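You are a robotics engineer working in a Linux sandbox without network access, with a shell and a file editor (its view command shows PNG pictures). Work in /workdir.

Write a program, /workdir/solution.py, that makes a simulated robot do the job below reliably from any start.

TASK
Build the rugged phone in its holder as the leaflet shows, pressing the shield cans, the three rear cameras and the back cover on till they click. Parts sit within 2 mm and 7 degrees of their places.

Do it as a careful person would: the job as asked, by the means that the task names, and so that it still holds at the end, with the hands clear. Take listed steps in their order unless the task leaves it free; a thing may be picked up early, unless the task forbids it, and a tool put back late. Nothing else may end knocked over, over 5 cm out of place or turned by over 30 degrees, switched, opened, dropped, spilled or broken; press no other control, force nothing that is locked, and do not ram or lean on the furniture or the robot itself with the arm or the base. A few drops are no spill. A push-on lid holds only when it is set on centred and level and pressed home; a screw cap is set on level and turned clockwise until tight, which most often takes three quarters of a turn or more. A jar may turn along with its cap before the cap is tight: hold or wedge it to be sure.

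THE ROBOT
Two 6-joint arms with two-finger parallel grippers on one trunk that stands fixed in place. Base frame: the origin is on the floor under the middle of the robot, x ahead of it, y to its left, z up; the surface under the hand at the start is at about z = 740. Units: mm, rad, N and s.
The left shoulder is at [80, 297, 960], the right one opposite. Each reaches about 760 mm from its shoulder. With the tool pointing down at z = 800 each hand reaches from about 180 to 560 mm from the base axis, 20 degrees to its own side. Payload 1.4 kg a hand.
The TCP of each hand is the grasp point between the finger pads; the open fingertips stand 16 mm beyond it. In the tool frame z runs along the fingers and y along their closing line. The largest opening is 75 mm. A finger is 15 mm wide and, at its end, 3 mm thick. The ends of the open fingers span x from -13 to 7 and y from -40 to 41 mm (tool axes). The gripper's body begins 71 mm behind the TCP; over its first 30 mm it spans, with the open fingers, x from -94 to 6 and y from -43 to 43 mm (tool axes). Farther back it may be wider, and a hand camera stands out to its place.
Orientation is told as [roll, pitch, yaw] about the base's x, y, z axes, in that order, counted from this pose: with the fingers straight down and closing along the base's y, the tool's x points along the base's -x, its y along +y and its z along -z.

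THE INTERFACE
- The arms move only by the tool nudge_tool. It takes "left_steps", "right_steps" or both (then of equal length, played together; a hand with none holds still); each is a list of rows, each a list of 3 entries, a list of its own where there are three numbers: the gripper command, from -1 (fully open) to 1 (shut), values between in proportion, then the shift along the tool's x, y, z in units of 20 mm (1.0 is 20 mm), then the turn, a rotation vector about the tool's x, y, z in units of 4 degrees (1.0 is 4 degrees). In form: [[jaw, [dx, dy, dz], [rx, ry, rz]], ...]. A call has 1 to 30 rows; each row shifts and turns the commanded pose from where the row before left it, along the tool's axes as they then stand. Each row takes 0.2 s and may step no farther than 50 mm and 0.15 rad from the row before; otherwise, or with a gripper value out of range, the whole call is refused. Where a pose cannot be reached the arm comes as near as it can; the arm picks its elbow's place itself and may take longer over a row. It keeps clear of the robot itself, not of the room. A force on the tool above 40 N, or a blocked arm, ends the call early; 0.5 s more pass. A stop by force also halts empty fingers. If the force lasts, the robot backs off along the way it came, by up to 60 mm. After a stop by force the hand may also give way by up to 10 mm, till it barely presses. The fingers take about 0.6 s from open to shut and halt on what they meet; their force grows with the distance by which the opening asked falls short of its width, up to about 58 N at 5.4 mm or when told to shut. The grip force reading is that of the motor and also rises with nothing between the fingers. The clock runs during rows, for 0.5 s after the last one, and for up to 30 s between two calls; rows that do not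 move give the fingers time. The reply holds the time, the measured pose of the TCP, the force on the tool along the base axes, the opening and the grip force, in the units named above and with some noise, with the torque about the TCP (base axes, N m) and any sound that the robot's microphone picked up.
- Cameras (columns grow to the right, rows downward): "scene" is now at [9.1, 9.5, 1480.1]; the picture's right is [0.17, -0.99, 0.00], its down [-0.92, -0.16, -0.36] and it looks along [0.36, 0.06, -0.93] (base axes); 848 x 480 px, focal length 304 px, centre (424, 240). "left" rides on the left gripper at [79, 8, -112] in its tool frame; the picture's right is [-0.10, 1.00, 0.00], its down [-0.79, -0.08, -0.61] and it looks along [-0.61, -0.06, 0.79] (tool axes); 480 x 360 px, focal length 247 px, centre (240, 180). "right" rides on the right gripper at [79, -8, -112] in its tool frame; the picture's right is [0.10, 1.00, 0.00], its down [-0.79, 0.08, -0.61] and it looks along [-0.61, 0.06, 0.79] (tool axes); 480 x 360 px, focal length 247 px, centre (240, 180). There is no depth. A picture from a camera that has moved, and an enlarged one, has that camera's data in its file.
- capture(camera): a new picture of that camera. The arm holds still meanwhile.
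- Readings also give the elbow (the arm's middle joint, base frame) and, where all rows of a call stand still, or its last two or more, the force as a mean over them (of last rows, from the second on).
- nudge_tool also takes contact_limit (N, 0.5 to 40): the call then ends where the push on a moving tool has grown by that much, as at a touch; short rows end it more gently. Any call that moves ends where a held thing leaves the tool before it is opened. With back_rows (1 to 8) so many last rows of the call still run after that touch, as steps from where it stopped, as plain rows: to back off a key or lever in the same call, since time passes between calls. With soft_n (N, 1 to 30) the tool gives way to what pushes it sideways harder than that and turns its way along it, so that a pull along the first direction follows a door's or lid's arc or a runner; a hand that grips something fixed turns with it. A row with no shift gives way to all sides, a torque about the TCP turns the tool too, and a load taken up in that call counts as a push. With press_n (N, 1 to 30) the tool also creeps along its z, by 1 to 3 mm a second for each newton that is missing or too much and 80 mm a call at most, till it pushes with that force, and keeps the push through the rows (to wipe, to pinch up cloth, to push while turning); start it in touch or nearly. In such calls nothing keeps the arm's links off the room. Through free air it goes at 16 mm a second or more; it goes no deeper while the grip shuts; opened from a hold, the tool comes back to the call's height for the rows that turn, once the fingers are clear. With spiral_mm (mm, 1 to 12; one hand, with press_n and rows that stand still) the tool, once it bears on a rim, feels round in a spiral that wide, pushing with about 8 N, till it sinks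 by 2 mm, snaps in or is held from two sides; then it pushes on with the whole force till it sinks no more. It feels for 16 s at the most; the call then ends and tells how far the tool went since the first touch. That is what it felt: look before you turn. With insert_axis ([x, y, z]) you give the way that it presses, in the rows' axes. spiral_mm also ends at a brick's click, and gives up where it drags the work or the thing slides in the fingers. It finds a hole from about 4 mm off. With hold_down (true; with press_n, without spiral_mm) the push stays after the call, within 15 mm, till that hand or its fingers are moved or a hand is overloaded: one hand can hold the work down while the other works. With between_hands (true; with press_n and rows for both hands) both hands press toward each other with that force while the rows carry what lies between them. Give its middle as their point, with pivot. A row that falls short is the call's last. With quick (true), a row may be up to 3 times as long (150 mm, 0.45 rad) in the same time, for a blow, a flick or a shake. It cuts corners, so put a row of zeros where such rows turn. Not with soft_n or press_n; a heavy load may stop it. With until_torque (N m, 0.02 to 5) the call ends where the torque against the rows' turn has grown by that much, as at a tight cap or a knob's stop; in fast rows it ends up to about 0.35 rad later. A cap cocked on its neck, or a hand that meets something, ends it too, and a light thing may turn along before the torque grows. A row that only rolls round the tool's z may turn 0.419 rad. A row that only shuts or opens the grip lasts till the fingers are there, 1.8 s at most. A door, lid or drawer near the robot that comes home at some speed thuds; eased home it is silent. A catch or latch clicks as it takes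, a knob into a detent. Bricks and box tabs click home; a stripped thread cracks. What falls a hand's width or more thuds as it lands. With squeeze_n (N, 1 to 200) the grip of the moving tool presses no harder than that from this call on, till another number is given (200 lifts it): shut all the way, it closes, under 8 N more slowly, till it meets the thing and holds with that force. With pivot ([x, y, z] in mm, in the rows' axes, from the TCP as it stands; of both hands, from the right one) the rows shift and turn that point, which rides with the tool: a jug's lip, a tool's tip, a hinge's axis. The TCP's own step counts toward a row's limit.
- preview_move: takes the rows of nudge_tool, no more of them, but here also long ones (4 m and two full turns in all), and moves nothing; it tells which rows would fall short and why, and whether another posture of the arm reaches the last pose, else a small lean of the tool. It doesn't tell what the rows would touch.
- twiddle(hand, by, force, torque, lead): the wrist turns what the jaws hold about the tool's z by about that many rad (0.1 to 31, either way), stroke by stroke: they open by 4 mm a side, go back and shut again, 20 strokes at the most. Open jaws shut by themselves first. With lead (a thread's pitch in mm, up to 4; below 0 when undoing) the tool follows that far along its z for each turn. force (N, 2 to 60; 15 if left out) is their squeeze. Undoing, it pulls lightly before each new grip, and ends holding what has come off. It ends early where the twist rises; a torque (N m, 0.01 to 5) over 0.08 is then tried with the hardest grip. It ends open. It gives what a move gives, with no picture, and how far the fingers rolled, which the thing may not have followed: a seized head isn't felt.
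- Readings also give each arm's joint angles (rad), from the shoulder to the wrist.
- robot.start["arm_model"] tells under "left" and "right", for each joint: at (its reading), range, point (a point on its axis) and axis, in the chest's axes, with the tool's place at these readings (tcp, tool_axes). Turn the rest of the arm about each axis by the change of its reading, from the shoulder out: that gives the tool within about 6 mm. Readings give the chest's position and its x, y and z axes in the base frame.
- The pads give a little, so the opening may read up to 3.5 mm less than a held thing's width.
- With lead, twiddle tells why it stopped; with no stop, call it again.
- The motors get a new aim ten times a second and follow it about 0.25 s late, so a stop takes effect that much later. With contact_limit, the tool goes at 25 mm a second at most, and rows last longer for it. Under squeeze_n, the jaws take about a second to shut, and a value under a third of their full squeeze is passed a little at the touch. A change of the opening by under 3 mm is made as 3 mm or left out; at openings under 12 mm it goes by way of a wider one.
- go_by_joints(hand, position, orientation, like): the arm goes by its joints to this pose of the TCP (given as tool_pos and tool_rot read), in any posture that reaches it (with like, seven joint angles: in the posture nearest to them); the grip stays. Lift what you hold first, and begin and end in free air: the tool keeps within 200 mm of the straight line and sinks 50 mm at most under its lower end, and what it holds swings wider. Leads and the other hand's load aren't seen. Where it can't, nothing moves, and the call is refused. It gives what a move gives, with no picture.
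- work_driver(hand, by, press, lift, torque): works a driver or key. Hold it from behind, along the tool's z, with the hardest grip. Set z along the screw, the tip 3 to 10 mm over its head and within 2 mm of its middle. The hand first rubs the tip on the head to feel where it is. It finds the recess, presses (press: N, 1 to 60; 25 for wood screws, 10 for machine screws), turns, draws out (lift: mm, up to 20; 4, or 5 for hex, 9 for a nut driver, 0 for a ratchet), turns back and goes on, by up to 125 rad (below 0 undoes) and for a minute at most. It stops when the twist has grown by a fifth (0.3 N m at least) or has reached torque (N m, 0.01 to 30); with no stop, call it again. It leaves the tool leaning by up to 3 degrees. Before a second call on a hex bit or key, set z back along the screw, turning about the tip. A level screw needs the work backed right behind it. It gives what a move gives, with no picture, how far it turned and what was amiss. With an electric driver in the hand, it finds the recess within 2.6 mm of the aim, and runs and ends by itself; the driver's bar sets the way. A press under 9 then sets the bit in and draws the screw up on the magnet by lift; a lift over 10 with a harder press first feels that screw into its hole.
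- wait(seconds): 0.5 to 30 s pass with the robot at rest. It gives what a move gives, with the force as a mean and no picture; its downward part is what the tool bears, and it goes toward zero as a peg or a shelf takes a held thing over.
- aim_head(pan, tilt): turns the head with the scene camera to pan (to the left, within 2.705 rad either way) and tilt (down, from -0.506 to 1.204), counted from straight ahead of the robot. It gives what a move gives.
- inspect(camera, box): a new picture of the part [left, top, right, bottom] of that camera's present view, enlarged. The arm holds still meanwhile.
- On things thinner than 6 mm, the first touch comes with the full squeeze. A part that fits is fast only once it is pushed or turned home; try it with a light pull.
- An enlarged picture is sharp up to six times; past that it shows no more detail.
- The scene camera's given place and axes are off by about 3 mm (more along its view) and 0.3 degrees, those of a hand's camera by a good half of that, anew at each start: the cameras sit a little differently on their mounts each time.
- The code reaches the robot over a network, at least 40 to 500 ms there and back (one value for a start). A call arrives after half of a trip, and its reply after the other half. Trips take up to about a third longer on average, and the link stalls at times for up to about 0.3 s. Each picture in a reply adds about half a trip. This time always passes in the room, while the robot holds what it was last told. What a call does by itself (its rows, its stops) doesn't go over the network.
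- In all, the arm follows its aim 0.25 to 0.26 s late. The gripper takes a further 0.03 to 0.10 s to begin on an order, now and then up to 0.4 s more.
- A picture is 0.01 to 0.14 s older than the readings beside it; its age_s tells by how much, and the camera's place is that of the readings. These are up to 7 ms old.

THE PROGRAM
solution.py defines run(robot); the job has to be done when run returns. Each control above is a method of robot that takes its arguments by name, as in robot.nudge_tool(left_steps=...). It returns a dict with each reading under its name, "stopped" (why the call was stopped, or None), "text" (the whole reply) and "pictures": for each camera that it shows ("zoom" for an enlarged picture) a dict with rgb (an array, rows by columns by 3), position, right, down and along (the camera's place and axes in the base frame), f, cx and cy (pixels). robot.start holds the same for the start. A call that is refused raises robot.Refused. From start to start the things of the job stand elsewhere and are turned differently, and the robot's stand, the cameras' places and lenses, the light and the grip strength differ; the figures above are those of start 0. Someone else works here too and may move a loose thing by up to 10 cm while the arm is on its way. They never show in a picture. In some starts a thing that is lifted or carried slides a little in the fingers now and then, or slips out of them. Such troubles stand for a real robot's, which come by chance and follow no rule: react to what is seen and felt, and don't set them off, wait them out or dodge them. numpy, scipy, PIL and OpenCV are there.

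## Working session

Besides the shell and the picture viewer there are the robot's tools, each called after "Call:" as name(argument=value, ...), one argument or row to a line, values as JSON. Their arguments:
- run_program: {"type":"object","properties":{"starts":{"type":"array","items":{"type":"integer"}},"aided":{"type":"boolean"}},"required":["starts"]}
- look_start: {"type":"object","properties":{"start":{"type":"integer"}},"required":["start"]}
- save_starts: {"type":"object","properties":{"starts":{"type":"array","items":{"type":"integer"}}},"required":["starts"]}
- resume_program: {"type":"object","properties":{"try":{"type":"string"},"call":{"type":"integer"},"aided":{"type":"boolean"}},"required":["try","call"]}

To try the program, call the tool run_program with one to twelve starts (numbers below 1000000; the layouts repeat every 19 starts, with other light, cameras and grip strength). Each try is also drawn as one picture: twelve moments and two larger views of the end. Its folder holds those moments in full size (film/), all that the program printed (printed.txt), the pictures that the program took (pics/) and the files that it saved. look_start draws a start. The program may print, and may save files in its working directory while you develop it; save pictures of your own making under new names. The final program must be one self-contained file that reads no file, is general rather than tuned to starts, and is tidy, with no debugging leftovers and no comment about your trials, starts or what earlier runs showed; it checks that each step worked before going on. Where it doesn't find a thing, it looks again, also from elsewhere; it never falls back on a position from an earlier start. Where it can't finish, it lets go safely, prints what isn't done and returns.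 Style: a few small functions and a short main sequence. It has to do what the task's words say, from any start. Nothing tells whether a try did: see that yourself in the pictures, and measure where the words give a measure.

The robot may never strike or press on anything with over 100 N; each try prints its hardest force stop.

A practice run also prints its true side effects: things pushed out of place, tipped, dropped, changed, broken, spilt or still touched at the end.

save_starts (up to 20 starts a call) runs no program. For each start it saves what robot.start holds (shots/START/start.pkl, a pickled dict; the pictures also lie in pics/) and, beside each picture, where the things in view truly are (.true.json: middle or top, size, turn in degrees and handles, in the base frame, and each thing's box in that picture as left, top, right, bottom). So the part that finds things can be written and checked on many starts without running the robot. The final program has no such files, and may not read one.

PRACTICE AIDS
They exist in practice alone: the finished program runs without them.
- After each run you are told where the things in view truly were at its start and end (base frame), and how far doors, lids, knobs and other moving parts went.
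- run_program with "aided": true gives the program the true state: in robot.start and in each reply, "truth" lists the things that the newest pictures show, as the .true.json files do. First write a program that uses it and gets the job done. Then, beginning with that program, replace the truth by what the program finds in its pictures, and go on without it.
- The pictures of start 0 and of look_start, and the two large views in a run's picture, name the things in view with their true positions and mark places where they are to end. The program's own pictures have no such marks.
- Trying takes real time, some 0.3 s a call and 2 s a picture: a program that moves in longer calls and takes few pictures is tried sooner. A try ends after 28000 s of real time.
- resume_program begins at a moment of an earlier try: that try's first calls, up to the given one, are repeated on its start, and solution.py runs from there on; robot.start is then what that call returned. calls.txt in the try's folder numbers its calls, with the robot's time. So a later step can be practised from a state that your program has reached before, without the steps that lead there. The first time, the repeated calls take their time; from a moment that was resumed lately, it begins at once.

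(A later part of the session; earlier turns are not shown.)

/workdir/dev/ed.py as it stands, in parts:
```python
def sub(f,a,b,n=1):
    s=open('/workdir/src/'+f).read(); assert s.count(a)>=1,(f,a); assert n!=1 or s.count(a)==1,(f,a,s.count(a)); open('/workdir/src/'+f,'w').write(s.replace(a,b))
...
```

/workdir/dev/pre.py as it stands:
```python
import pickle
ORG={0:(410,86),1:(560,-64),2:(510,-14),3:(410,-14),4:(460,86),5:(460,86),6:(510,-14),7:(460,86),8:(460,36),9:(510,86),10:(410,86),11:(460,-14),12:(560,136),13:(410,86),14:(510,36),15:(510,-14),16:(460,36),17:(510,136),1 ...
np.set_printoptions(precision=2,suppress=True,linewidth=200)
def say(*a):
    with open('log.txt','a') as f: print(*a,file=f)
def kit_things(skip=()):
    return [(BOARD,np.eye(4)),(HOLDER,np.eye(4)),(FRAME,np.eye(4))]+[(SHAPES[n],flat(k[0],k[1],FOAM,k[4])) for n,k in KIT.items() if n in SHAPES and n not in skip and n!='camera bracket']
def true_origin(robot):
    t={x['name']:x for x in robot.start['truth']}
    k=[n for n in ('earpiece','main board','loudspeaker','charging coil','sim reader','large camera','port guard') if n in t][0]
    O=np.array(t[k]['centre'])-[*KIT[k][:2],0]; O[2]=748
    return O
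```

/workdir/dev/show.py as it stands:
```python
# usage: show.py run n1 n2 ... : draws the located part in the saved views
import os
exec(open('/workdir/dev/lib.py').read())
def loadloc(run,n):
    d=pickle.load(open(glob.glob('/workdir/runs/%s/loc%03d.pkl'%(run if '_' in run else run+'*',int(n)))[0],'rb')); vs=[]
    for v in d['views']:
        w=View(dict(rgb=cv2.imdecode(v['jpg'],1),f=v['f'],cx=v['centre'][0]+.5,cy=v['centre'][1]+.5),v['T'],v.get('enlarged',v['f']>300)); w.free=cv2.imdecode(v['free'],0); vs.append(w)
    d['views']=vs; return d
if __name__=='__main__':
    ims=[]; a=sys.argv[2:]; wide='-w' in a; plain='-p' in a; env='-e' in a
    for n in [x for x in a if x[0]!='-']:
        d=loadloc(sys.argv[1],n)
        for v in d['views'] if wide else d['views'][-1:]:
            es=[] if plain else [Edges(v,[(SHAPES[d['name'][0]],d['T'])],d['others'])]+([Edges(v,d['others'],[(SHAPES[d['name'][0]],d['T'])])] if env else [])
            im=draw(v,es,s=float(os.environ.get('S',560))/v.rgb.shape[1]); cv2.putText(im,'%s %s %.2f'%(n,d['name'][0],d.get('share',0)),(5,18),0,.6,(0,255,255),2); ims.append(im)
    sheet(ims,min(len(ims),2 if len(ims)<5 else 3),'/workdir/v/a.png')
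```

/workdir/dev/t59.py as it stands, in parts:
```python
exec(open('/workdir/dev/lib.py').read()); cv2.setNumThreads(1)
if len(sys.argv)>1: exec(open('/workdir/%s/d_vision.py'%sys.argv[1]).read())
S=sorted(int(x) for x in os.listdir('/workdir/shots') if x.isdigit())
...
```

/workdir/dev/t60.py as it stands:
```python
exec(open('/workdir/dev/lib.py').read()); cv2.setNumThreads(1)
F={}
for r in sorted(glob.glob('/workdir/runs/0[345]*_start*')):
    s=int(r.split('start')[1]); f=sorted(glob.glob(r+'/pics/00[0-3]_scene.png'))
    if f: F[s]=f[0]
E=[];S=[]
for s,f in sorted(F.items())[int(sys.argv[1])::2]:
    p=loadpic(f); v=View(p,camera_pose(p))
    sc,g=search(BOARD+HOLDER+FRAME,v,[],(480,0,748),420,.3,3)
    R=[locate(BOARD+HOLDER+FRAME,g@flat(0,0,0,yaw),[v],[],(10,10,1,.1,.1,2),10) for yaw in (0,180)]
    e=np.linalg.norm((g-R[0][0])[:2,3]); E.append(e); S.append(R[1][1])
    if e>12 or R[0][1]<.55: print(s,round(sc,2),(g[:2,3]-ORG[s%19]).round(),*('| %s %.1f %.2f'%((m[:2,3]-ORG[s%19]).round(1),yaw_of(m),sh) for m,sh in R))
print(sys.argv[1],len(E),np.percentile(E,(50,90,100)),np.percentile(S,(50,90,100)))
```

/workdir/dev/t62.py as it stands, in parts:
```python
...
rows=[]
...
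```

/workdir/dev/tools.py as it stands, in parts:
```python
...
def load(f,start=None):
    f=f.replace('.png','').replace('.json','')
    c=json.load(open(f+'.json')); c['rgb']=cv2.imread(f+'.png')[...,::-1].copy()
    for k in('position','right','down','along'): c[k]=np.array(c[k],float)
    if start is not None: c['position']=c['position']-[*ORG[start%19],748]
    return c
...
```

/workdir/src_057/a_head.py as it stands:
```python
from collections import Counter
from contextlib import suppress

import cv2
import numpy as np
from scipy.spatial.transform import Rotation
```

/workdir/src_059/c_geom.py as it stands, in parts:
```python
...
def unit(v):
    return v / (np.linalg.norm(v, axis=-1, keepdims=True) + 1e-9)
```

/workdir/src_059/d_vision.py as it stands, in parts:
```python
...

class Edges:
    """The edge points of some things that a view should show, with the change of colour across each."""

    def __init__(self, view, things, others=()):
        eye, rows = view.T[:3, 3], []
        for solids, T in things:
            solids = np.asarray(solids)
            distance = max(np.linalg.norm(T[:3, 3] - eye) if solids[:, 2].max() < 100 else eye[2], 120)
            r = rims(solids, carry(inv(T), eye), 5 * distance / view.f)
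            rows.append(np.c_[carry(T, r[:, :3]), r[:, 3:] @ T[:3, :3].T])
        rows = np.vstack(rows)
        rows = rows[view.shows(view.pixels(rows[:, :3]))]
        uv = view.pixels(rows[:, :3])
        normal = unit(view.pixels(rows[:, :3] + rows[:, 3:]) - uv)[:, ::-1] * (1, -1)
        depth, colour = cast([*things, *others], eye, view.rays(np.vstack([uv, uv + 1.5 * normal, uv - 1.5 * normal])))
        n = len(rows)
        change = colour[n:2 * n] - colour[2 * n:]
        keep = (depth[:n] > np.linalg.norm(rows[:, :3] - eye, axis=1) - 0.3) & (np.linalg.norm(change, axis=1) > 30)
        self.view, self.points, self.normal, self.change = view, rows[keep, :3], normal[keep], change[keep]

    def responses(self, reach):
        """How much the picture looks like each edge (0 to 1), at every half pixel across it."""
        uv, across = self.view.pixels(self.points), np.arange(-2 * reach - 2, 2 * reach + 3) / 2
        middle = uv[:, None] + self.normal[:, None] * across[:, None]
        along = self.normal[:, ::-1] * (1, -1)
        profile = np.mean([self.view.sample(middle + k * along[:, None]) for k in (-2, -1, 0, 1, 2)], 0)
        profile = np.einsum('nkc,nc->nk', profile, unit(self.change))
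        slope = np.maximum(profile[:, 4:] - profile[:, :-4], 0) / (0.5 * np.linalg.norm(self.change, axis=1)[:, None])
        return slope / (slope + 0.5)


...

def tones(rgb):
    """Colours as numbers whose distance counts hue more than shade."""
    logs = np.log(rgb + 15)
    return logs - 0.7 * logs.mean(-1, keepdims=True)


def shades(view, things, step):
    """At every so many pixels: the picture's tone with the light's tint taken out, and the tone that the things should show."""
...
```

```bash
cd /workdir && python3 - <<'EOF'
import pickle,numpy as np
np.set_printoptions(precision=2,suppress=True)
a,b=(pickle.load(open('/tmp/acc%d.pkl'%k,'rb')) for k in (0,1))
for k in a:
    for v in np.array(a[k]+b.get(k,[])):
        if np.abs(v[1:3]-v[4:6]).max()>.45: print(k,v)
EOF
export OMP_NUM_THREADS=1 OPENBLAS_NUM_THREADS=1 K=0.25; P=0 python3 dev/t67.py & P=1 python3 dev/t67.py; wait; python3 dev/t68.py; python3 dev/t66.py | grep -E "port board|bracket|selfie|large"
```

```text
('earpiece', np.False_) [ 0.95  0.3   0.01  0.77 -2.08 -0.36]
('earpiece', np.True_) [ 0.74 -0.55  0.45  0.78 -0.1   0.44]
('large camera', np.False_) [ 0.78 -0.08 -0.62  0.85 -0.06  0.14]
('small camera', np.False_) [ 0.59  2.01 -0.33  0.7   1.55 -0.05]
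('port guard', np.False_) [ 0.64  0.31 -1.12  0.88 -0.47 -0.73]
('port guard', np.False_) [ 0.67  0.31  0.7   0.83 -0.12 -0.59]
('port guard', np.False_) [ 0.68  2.25 -0.24  0.75  1.03  1.25]
('far antenna strip', np.False_) [ 0.81 -0.11  0.7   0.87  0.12  0.17]
('far antenna strip', np.False_) [ 0.8  -0.05  0.95  0.83 -0.02  0.45]
('selfie camera', np.True_) [ 0.67  1.27  1.    0.72  1.26 -0.09]
('near antenna strip', np.False_) [ 0.74 -0.14  0.71  0.86 -0.17  0.09]
('near antenna strip', np.False_) [ 0.74 -0.01  0.77  0.86  0.14  0.2 ]
('near antenna strip', np.False_) [ 0.77 -0.13  0.78  0.96 -0.17  0.14]
('near antenna strip', np.False_) [ 0.76 -0.05  0.86  0.86  0.1   0.17]
('near antenna strip', np.False_) [ 0.76 -0.13  0.77  0.97 -0.14  0.27]
0 [0.825, 0.874, 0.254, 0.249, 0.17, 0.165]
1 [0.692, 0.709, 0.528, 0.524, 0.158, 0.155]
camera bracket      M was 0.65 old 0.65/0.03 new 0.80/0.03 min 0.42 0.66 shift 0.05
camera bracket      P was 0.51 old 0.51/0.09 new 0.52/0.10 min 0.39 0.39 shift 0.08
charge port board   M was 0.82 old 0.82/0.07 new 0.83/0.08 min 0.70 0.70 shift 0.14
charge port board   P was 0.56 old 0.61/0.12 new 0.80/0.13 min 0.54 0.68 shift 0.17
large camera        M was 0.67 old 0.67/0.03 new 0.73/0.04 min 0.42 0.63 shift 0.04
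large camera        P was 0.73 old 0.73/0.12 new 0.73/0.13 min 0.53 0.52 shift 0.01
selfie camera       M was 0.78 old 0.78/0.04 new 0.79/0.04 min 0.41 0.41 shift 0.0
selfie camera       P was 0.38 old 0.38/0.12 new 0.39/0.14 min 0.36 0.38 shift 0.01
```

```bash
cd /workdir && python3 - <<'EOF'
exec(open('/workdir/dev/ed.py').read())
sub('d_vision.py','''class Edges:
    """The edge points of some things that a view should show, with the change of colour across each."""''','''def tones(rgb, shade=0.3):
    """Colours as numbers whose distance counts hue in full, and shade only by a share."""
    logs = np.log(rgb + 15)
    return logs - (1 - shade) * logs.mean(-1, keepdims=True)


class Edges:
    """The edge points of some things that a view should show, with the change of colour and of hue across each."""''')
sub('d_vision.py','''def tones(rgb):
    """Colours as numbers whose distance counts hue more than shade."""
    logs = np.log(rgb + 15)
    return logs - 0.7 * logs.mean(-1, keepdims=True)


''','')
sub('d_vision.py',"""        change = colour[n:2 * n] - colour[2 * n:]
""","""        change, hue = (c[n:2 * n] - c[2 * n:] for c in (colour, tones(colour, 0)))
""")
sub('d_vision.py',"self.view, self.points, self.normal, self.change = view, rows[keep, :3], normal[keep], change[keep]","self.view, self.points, self.normal, self.change, self.hue = view, rows[keep, :3], normal[keep], change[keep], hue[keep]")
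sub('d_vision.py',"""        profile = np.einsum('nkc,nc->nk', profile, unit(self.change))
        slope = np.maximum(profile[:, 4:] - profile[:, :-4], 0) / (0.5 * np.linalg.norm(self.change, axis=1)[:, None])
""","""        # The hue shows an edge also where a shadow lies along it.
        profiles = np.array([np.einsum('nkc,nc->nk', seen, due / (0.5 * (due ** 2).sum(1, keepdims=True) + 0.25))
                             for seen, due in ((profile, self.change), (tones(profile, 0), self.hue))])
        slope = (profiles[..., 4:] - profiles[..., :-4]).max(0, initial=0)
""")
EOF
export OMP_NUM_THREADS=1 OPENBLAS_NUM_THREADS=1; (python3 dev/t62.py 0 > /tmp/r0.txt 2>&1 & python3 dev/t62.py 1 > /tmp/r1.txt 2>&1; wait); cat /tmp/r0.txt /tmp/r1.txt | cut -c1-600
```

```text
{('bracket', 'ok'): 15, ('n board', 'ok'): 10, ('t board', 'rejected'): 27, ('t guard', 'rejected'): 10, ('ng coil', 'ok'): 6, ('ng coil', 'WRONG'): 1, ('t board', 'ok'): 14, ('t guard', 'ok'): 4, ('battery', 'ok'): 4, ('bracket', 'rejected'): 3, ('n board', 'rejected'): 2, ('t board', 'MISS'): 1, ('bracket', 'WRONG'): 1, ('eld can', 'ok'): 1, (' socket', 'rejected'): 1} 3.9 s each
[0.73 0.66 0.   0.55]WRONG 57/17:212 ng coil t12 g[  5.   0. -12.] [-0. -0. -2.] -178 11
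[0.27 0.22 0.   5.36]MISS 58/4:53 t board t16 g[-1. 10. -1.] 
[0.54 0.54 0.   0.54]WRONG 59/81:21 bracket t0 g[-1. -0. -3.] [ 1.  0. -3.] 0 5
{('n board', 'ok'): 11, ('bracket', 'ok'): 16, ('t board', 'rejected'): 30, ('t guard', 'rejected'): 8, ('battery', 'ok'): 3, ('ng coil', 'rejected'): 1, ('t guard', 'ok'): 5, ('battery', 'WRONG'): 1, ('ng coil', 'ok'): 5, ('t guard', 'WRONG'): 2, ('bracket', 'rejected'): 4, ('t board', 'ok'): 9, ('t board', 'MISS'): 1, (' camera', 'ok'): 1, (' socket', 'rejected'): 2, ('eld can', 'ok'): 1} 3.8 s each
[ 0.52  0.44  0.   10.48]WRONG 57/4:185 battery t26 g[11. -2. -3.] [  0.  -6. -10.] 177 26
[0.76 0.44 0.   0.96]WRONG 57/6:186 t guard t18 g[-0.  1. -1.] [-0.  0. -3.] 0 9
[0.67 0.51 0.   2.26]WRONG 57/8:129 t guard t17 g[ 2.  4. 31.] [-0. -2. -2.] 0 0
[0.35 0.3  0.   1.35]MISS 58/4:80 t board t26 g[  3.   3. -13.] 
```

```bash
cd /workdir && export OMP_NUM_THREADS=1 OPENBLAS_NUM_THREADS=1; (timeout 560 python3 dev/t60.py 0 > /tmp/m0.txt 2>&1 & timeout 560 python3 dev/t60.py 1 > /tmp/m1.txt 2>&1; wait); tail -n 8 /tmp/m0.txt /tmp/m1.txt | cut -c1-300
```

```text
==> /tmp/m0.txt <==
8 0.41 [3. 1.] | [6.1 2.1] 0.2 0.51 | [7.5 3.7] 179.1 0.28
23 0.32 [ -3. -13.] | [1.5 1.1] 0.2 0.78 | [  4.1 -16. ] -180.0 0.32
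0 32 [ 2.45  6.18 14.58] [0.34 0.4  0.44]

==> /tmp/m1.txt <==
28 0.32 [ -3. -13.] | [ 4.2 -0.3] -0.1 0.84 | [ 1.7 -3.5] 179.4 0.43
34 0.44 [-3. -3.] | [-1.  -0.6] 0.0 0.48 | [-2.2 -0.7] 179.0 0.17
36 0.27 [-7.  1.] | [-4.1  4.8] -0.2 0.23 | [-4.2  5. ] 179.7 0.09
52 0.36 [3. 1.] | [8.8 2.5] -0.1 0.46 | [11.5  2.7] 179.9 0.19
61 0.43 [ 0. -3.] | [ 2.1 -1. ] -0.2 0.46 | [ 2.2 -1.4] -179.9 0.15
63 0.36 [-3. -3.] | [ 2.1 -2.4] -0.2 0.26 | [2.6 1.7] -179.2 0.10
68 0.47 [-3. -9.] | [-2.8 -8.2] 0.1 0.46 | [-2.4 -8.1] 179.4 0.15
1 31 [ 3.94  6.52 14.45] [0.32 0.39 0.43]
```

```bash
cd /workdir; ls; wc -l src/*.py; cat dev/mk.sh; ls runs | tail -5
```

```text
__pycache__
dev
pics
runs
shots
solution.py
src
src_043
src_048
src_054
src_057
src_059
start0
v
    8 src/a_head.py
  150 src/b_model.py
   44 src/c_geom.py
  315 src/d_vision.py
  363 src/e_arm.py
  166 src/f_plan.py
  376 src/g_job.py
 1422 total
#!/bin/bash
cd /workdir; cat src/[a-x]_*.py dev/pre.py dev/hooks.py dev/$1.py > solution.py
059_start88
059_start96
060_start85
061_start80
061_start85
```

```bash
cd /workdir; cat src/a_head.py src/b_model.py src/c_geom.py
```

```text
from collections import Counter
from contextlib import suppress

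import cv2
import numpy as np
from scipy.optimize import linprog
from scipy.spatial.transform import Rotation


# ---------------------------------------------------------------- shapes
# Lengths are in mm. The "mat frame" has its origin on the mat under the phone's middle, x across the phone and
# y toward its camera end. A shape is a list of upright solids, turned as the part lies in the phone.

MAT, TABLE, PINK, NAVY = (85, 145, 200), (165, 160, 150), (230, 175, 185), (40, 50, 110)
WHITE, SILVER, STEEL, GREY = (232, 228, 212), (205, 203, 200), (120, 145, 170), (135, 135, 137)
DARK, CHARCOAL, BLACK, ORANGE, BROWN = (70, 70, 70), (60, 60, 60), (50, 50, 50), (228, 128, 48), (150, 75, 30)
PCB, GREEN, RED, BLUE, GOLD = (50, 78, 136), (35, 115, 55), (235, 95, 85), (65, 100, 195), (205, 165, 75)
FOAM, FLOOR, PCB_TOP, WALL = 7.85, 15.4, 1.45, 2.5
SIDES = (-1, 1)


def box(x, y, sx, sy, z0, z1, top, side=None, corner=0.0):
    """One solid: middle, half sizes, heights, corner radius, colour of its top and of its sides."""
    return [[x, y, sx / 2, sy / 2, z0, z1, corner, *top, *(side or np.multiply(top, 0.75))]]


def disc(x, y, d, z0, z1, top, side=None):
    return box(x, y, d, d, z0, z1, top, side, d / 2)


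def label(x, y, sx, sy, z, colour, corner=0.0):
    return box(x, y, sx, sy, z - 0.3, z + 0.05, colour, colour, corner)


def dot(x, y, d, z, colour):
    return label(x, y, d, d, z, colour, d / 2)


def join(shapes):
    return sum(shapes, [])


def fence(x, y, sx, sy, z0, z1, thick, colour, side):
    """Four walls round an opening of sx by sy."""
    return join(box(x + s * (sx + thick) / 2, y, thick, sy + 2 * thick, z0, z1, colour, side)
                + box(x, y + s * (sy + thick) / 2, sx, thick, z0, z1, colour, side) for s in SIDES)


def pocket(x, y, sx, sy, floor=ORANGE, wall=BROWN):
    return label(x, y, sx + 0.5, sy + 0.5, FLOOR, floor) + fence(x, y, sx + 0.5, sy + 0.5, FLOOR, FLOOR + 1.5, 1.1, GREY, wall) \
        + fence(x, y, sx + 2.7, sy + 2.7, FLOOR, FLOOR + WALL, 0.4, GREY, GREY)


def socket(x, y, sx, sy):
    top = PCB_TOP + WALL
    return label(x, y, sx + 0.8, sy + 0.8, PCB_TOP, BLACK) + fence(x, y, sx + 0.8, sy + 0.8, PCB_TOP, top - 1.15, 0.9, SILVER, BLACK) \
        + fence(x, y, sx + 2.6, sy + 2.6, top - 1.2, top, 0.35, SILVER, SILVER) + fence(x, y, sx + 3.3, sy + 3.3, PCB_TOP, top, 0.03, SILVER, PCB)


def lens(size, ring):
    return box(0, 0, size - 0.15, size - 0.15, 0, 5.7, SILVER, STEEL, 1) + label(0, 0, size - 1.45, size - 1.45, 6.45, BLACK) \
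        + disc(0, 0, size - 2.3, 6.5, 8.35, ring) + dot(0, 0, size - 4.55, 8.35, BLACK) + dot(0, 0, size * 0.29, 8.4, NAVY)


def can(size, columns, colour, side):
    return box(0, 0, size - 0.2, 9.8, 0, 3.7, colour, side, 1) \
        + join(dot(4 * k - 2 * columns + 2, 2 * s, 0.95, 3.95, DARK) for k in range(columns) for s in SIDES)


def window(x0, x1, x, size):
    """The strip of the bracket's plate from x0 to x1, with a square window at x."""
    return join(box((a + b) / 2, 0, b - a, 35, 3.9, 5.5, CHARCOAL) for a, b in ((x0, x - size / 2), (x + size / 2, x1))) \
        + join(box(x, (a + b) / 2, size, b - a, 3.9, 5.5, CHARCOAL) for a, b in ((-17.5, 6.5 - size / 2), (6.5 + size / 2, 17.5)))


MAT_SHAPE = box(-62.2, 0, 328.6, 698.8, -8, 0, MAT, (150, 130, 90), 5)
MAT_MIDDLE = np.array([*MAT_SHAPE[0][:2], 0])
HOLDER = box(0, 0, 108, 198, 0, 11.55, WHITE, (170, 175, 170), 7) + join(
    box(45.25 * a, 78.4 * b, 6.1, 30, 11.55, 14.8, WHITE) + box(26.8 * a, 90.3 * b, 30.9, 6.1, 11.55, 14.8, WHITE) for a in SIDES for b in SIDES)
FRAME = box(0, 0, 81.8, 171.9, 11.55, FLOOR, GREY, BLACK, 10) + join(
    box(38.1 * s, 0, 1.5, 151.5, FLOOR, FLOOR + WALL, GREY, DARK) + box(0, 83.1 * s, 61.5, 1.5, FLOOR, FLOOR + WALL, GREY, DARK) for s in SIDES) \
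    + pocket(26, 74, 12, 12) + pocket(0, 74, 20, 12) + pocket(-26, 74, 15, 12) + pocket(26.25, -56.5, 17.5, 15) + pocket(-21, -56.5, 28, 15) \
    + pocket(32.6, 14, 5, 20) + pocket(-32.6, -34, 5, 20) + pocket(0, -10, 54, 70, DARK, BLACK) + dot(5, -56.5, 13.5, FLOOR + 1.45, ORANGE) \
    + join(disc(x, y, 2.9, FLOOR, 25.4, GOLD, (150, 105, 30)) for x, y in ((30, 36.5), (-32.5, 36.5), (32.5, -34), (-32.5, 14), (17, -72), (-12, -72)))
ANTENNA = box(0, 0, 4.95, 20, 0, 6.15, GREEN, corner=1) + join(label(0, 4.72 * k, 3.1, 3.1, 6.2, (240, 210, 110)) for k in (-1.5, -0.5, 0.5, 1.5))
SHAPES = {
    'main board': box(0, 0, 71.9, 35, 0, PCB_TOP, PCB, corner=2) + socket(22.5, 6.5, 12, 12) + socket(1, 6.5, 14, 14)
    + socket(-23, 6.5, 17, 17) + socket(14, -10.5, 17, 10) + socket(-16, -10.5, 24, 10),
    'headphone socket': box(0, 0, 14.95, 11.9, 0, 6.3, WHITE, corner=1) + label(0, 0, 5.4, 11.3, 6.35, BLACK),
    'earpiece': box(0, 0, 19.75, 11.75, 0, 6.35, BLACK, corner=1) + label(0, 0, 16.1, 8.55, 6.4, (150, 150, 145), 2),
    'selfie camera': box(0, 0, 11.8, 11.8, 0, 5.3, BLACK, corner=1) + disc(0, 0, 8, 5.3, 6.9, BLACK) + dot(0, 0, 2.6, 6.9, NAVY),
    'long shield can': can(24, 5, SILVER, STEEL),
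    'short shield can': can(17, 3, GOLD, (115, 115, 70)),
    'large camera': lens(17, BLACK),
    'medium camera': lens(14, BLUE),
    'small camera': lens(12, (200, 55, 45)),
    'camera bracket': window(-36, -10, -23, 18.6) + window(-10, 12, 1, 15.6) + window(12, 36, 22.5, 13.6),
    'loudspeaker': box(0, 0, 27.75, 14.7, 0, 6.8, BLACK, corner=1) + label(0, 0, 22.55, 10.6, 6.85, (150, 150, 145), 2.5),
    'vibration motor': disc(0, 0, 12.9, 0, 6, (170, 170, 165), STEEL) + dot(0, 0, 9.1, 6.55, BLUE),
    'sim reader': box(0, 0, 17.25, 14.65, 0, 5.8, SILVER, STEEL, 1) + label(0, 0, 14.75, 6.05, 5.9, (85, 80, 65)),
    'charge port board': box(0, 0, 46, 14, 0, PCB_TOP, PCB, corner=1) + box(0.1, -3.3, 8.6, 7.6, PCB_TOP, 4.35, (155, 150, 142), GREY, 1)
    + join(label(*mark, PCB_TOP, GREY) for mark in ((15.1, -1, 3.4, 3.4), (-18.2, -4.95, 1.6, 3.7), (-16.75, -1.95, 1.7, 1.9), (-12.8, 4.8, 1.6, 2)))
    + label(15.1, -1, 2.6, 2.6, PCB_TOP + 0.05, BLACK),
    'port guard': box(0, 0, 50, 14.1, 3.9, 5.45, WHITE, corner=1.5) + join(box(21.7 * s, 0, 1.5, 11.7, 0, 3.9, WHITE) for s in SIDES)
    + dot(17, 2.1, 3.9, 5.45, GREY) + dot(-12, 2.1, 3.9, 5.45, GREY),
    'far antenna strip': ANTENNA,
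    'near antenna strip': ANTENNA,
    'battery': box(0, 0, 53.9, 70.1, 0, 7, (215, 212, 212), (160, 170, 185), 2) + label(0, 30.45, 52.3, 7.65, 7, RED)
    + box(0, 36.6, 12, 3.8, 0.8, 4.3, (205, 125, 50)),
    'charging coil': box(0, 0, 72, 56, 0, 1.4, DARK, corner=2.5) + disc(0, 0, 41.6, 1.4, 4.4, (190, 120, 70), (110, 60, 30)) + dot(0, 0, 16.6, 4.4, DARK),
    'back cover': box(0, 3.9, 81.7, 171.3, 0, 14.85, (225, 115, 60), (160, 70, 30), 9) + box(0, 58.15, 67.8, 24, 14.85, 15.45, BLACK, corner=4)
    + box(0, 0, 25.2, 71.5, 14.85, 23.4, BLACK, corner=4),
}
# The kit's foam blocks: middle, size, and the turn in degrees of the part that belongs on each.
KIT = {
    'main board': (3, 160, 49.8, 21.8, 0), 'headphone socket': (43, 322, 12, 9, 0), 'earpiece': (43, 225, 9, 17, 90),
    'selfie camera': (43, 275, 9, 9, 0), 'long shield can': (-27, 225, 21, 7, 0), 'short shield can': (-27, 275, 7, 14, 90),
    'large camera': (-97, 225, 14, 14, 0), 'medium camera': (-97, 275, 11, 11, 0), 'small camera': (-97, 322, 9, 9, 0),
    'camera bracket': (-132, 160, 69.9, 30, 0), 'loudspeaker': (43, -255, 25, 12, 0), 'vibration motor': (43, -315, 10, 10, 0),
    'sim reader': (-22, -255, 12, 14.5, 90), 'charge port board': (-127, -255, 35.9, 9.9, 0), 'port guard': (-127, -315, 45.9, 10.8, 0),
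    'far antenna strip': (-12, -315, 4.9, 17, 0), 'near antenna strip': (-57, -315, 4.9, 17, 0),
    'battery': (13, -170, 39.9, 54, 0), 'charging coil': (-122, -170, 53.9, 40, 0),
}
BOARD = MAT_SHAPE + join(box(x, y, sx, sy, 0, FOAM, PINK, (185, 140, 160)) for x, y, sx, sy, _ in KIT.values())
# The parts in the leaflet's order: the place in the phone, the part that it is measured from, the width to grip
# across x and across y, and how far above its underside the fingers end, either way or each way.
PARTS = {
    'main board': ((0, 47.5, 17.5), None, (72, 35), -0.4),
    'headphone socket': ((-26, 74, FLOOR), None, (15, 12), 2.9),
    'earpiece': ((0, 74, FLOOR), None, (20, 12), 2.9),
    'selfie camera': ((26, 74, FLOOR), None, (12, 12), 3.0),
    'long shield can': ((-16, -10.5, PCB_TOP), 'main board', (24, 10), 1.5),
    'short shield can': ((14, -10.5, PCB_TOP), 'main board', (17, 10), 1.5),
    'large camera': ((-23, 6.5, PCB_TOP), 'main board', (17, 17), 2.6),
    'medium camera': ((1, 6.5, PCB_TOP), 'main board', (14, 14), 2.6),
    'small camera': ((22.5, 6.5, PCB_TOP), 'main board', (12, 12), 2.6),
    'camera bracket': ((0, 47.5, 17.4 + PCB_TOP), None, (72, 35), (2.2, 3.4)),
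    'loudspeaker': ((-21, -56.5, FLOOR), None, (28, 15), 3.2),
    'vibration motor': ((5, -56.5, FLOOR), None, (13, 13), 2.8),
    'sim reader': ((26.25, -56.5, FLOOR), None, (17.5, 15), 2.7),
    'charge port board': ((0, -74.1, 17.4), None, (46, 14), -0.6),
    'port guard': ((0, -74.1, 17.4 + PCB_TOP), None, (50, 14), (2.2, 3.4)),
    'far antenna strip': ((32.6, 14, FLOOR), None, (5, 20), 2.9),
    'near antenna strip': ((-32.6, -34, FLOOR), None, (5, 20), 2.9),
    'battery': ((0, -10, FLOOR), None, (54, 70), 2.8),
    'charging coil': ((0, -10, FLOOR + 7), None, (41.6, 41.6), 1.75),
    'back cover': ((0, -3.9, FLOOR), None, (25.5, 71), 16.3),
}
ROUND = ('vibration motor', 'charging coil')
FIRM = (BOARD, HOLDER, FRAME, SHAPES['main board'])
THIN = ('main board', 'charge port board')
# Parts that come down at a slant toward y, to pass their neighbours, and parts that the fingers may open only so far round.
SLANTS, SNUG = {'battery': -0.17}, {'charging coil': 8}
# How far from its place a part may seem to lie, where that is less than usual: farther off, the battery rides on its pocket's wall.
PLAY = {'battery': 1.1}
# Wide parts, whose size in a picture tells how far off they are.
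FLAT = (*THIN, 'camera bracket', 'port guard', 'battery', 'charging coil')
CLICKS = ('long shield can', 'short shield can', 'large camera', 'medium camera', 'small camera', 'back cover')
# ---------------------------------------------------------------- poses

def pose(p=(0, 0, 0), rotation=np.eye(3)):
    T = np.eye(4)
    T[:3, :3], T[:3, 3] = rotation, p
    return T


def turn(axes, *degrees):
    return Rotation.from_euler(axes, degrees if len(degrees) > 1 else degrees[0], degrees=True).as_matrix()


def flat(x, y, z, yaw=0.0):
    return pose((x, y, z), turn('z', yaw))


def inv(T):
    return pose(-T[:3, :3].T @ T[:3, 3], T[:3, :3].T)


def carry(T, points):
    return np.asarray(points, float) @ T[:3, :3].T + T[:3, 3]


def step_pose(step):
    return pose(step[:3], Rotation.from_rotvec(step[3:]).as_matrix())


def step_of(T):
    return np.r_[T[:3, 3], Rotation.from_matrix(T[:3, :3]).as_rotvec()]


def yaw_of(T):
    return np.degrees(np.arctan2(T[1, 0], T[0, 0]))


def lean_of(T):
    return np.degrees(np.arccos(np.clip(T[2, 2], -1, 1)))


def unit(v):
    return v / (np.linalg.norm(v, axis=-1, keepdims=True) + 1e-9)
```

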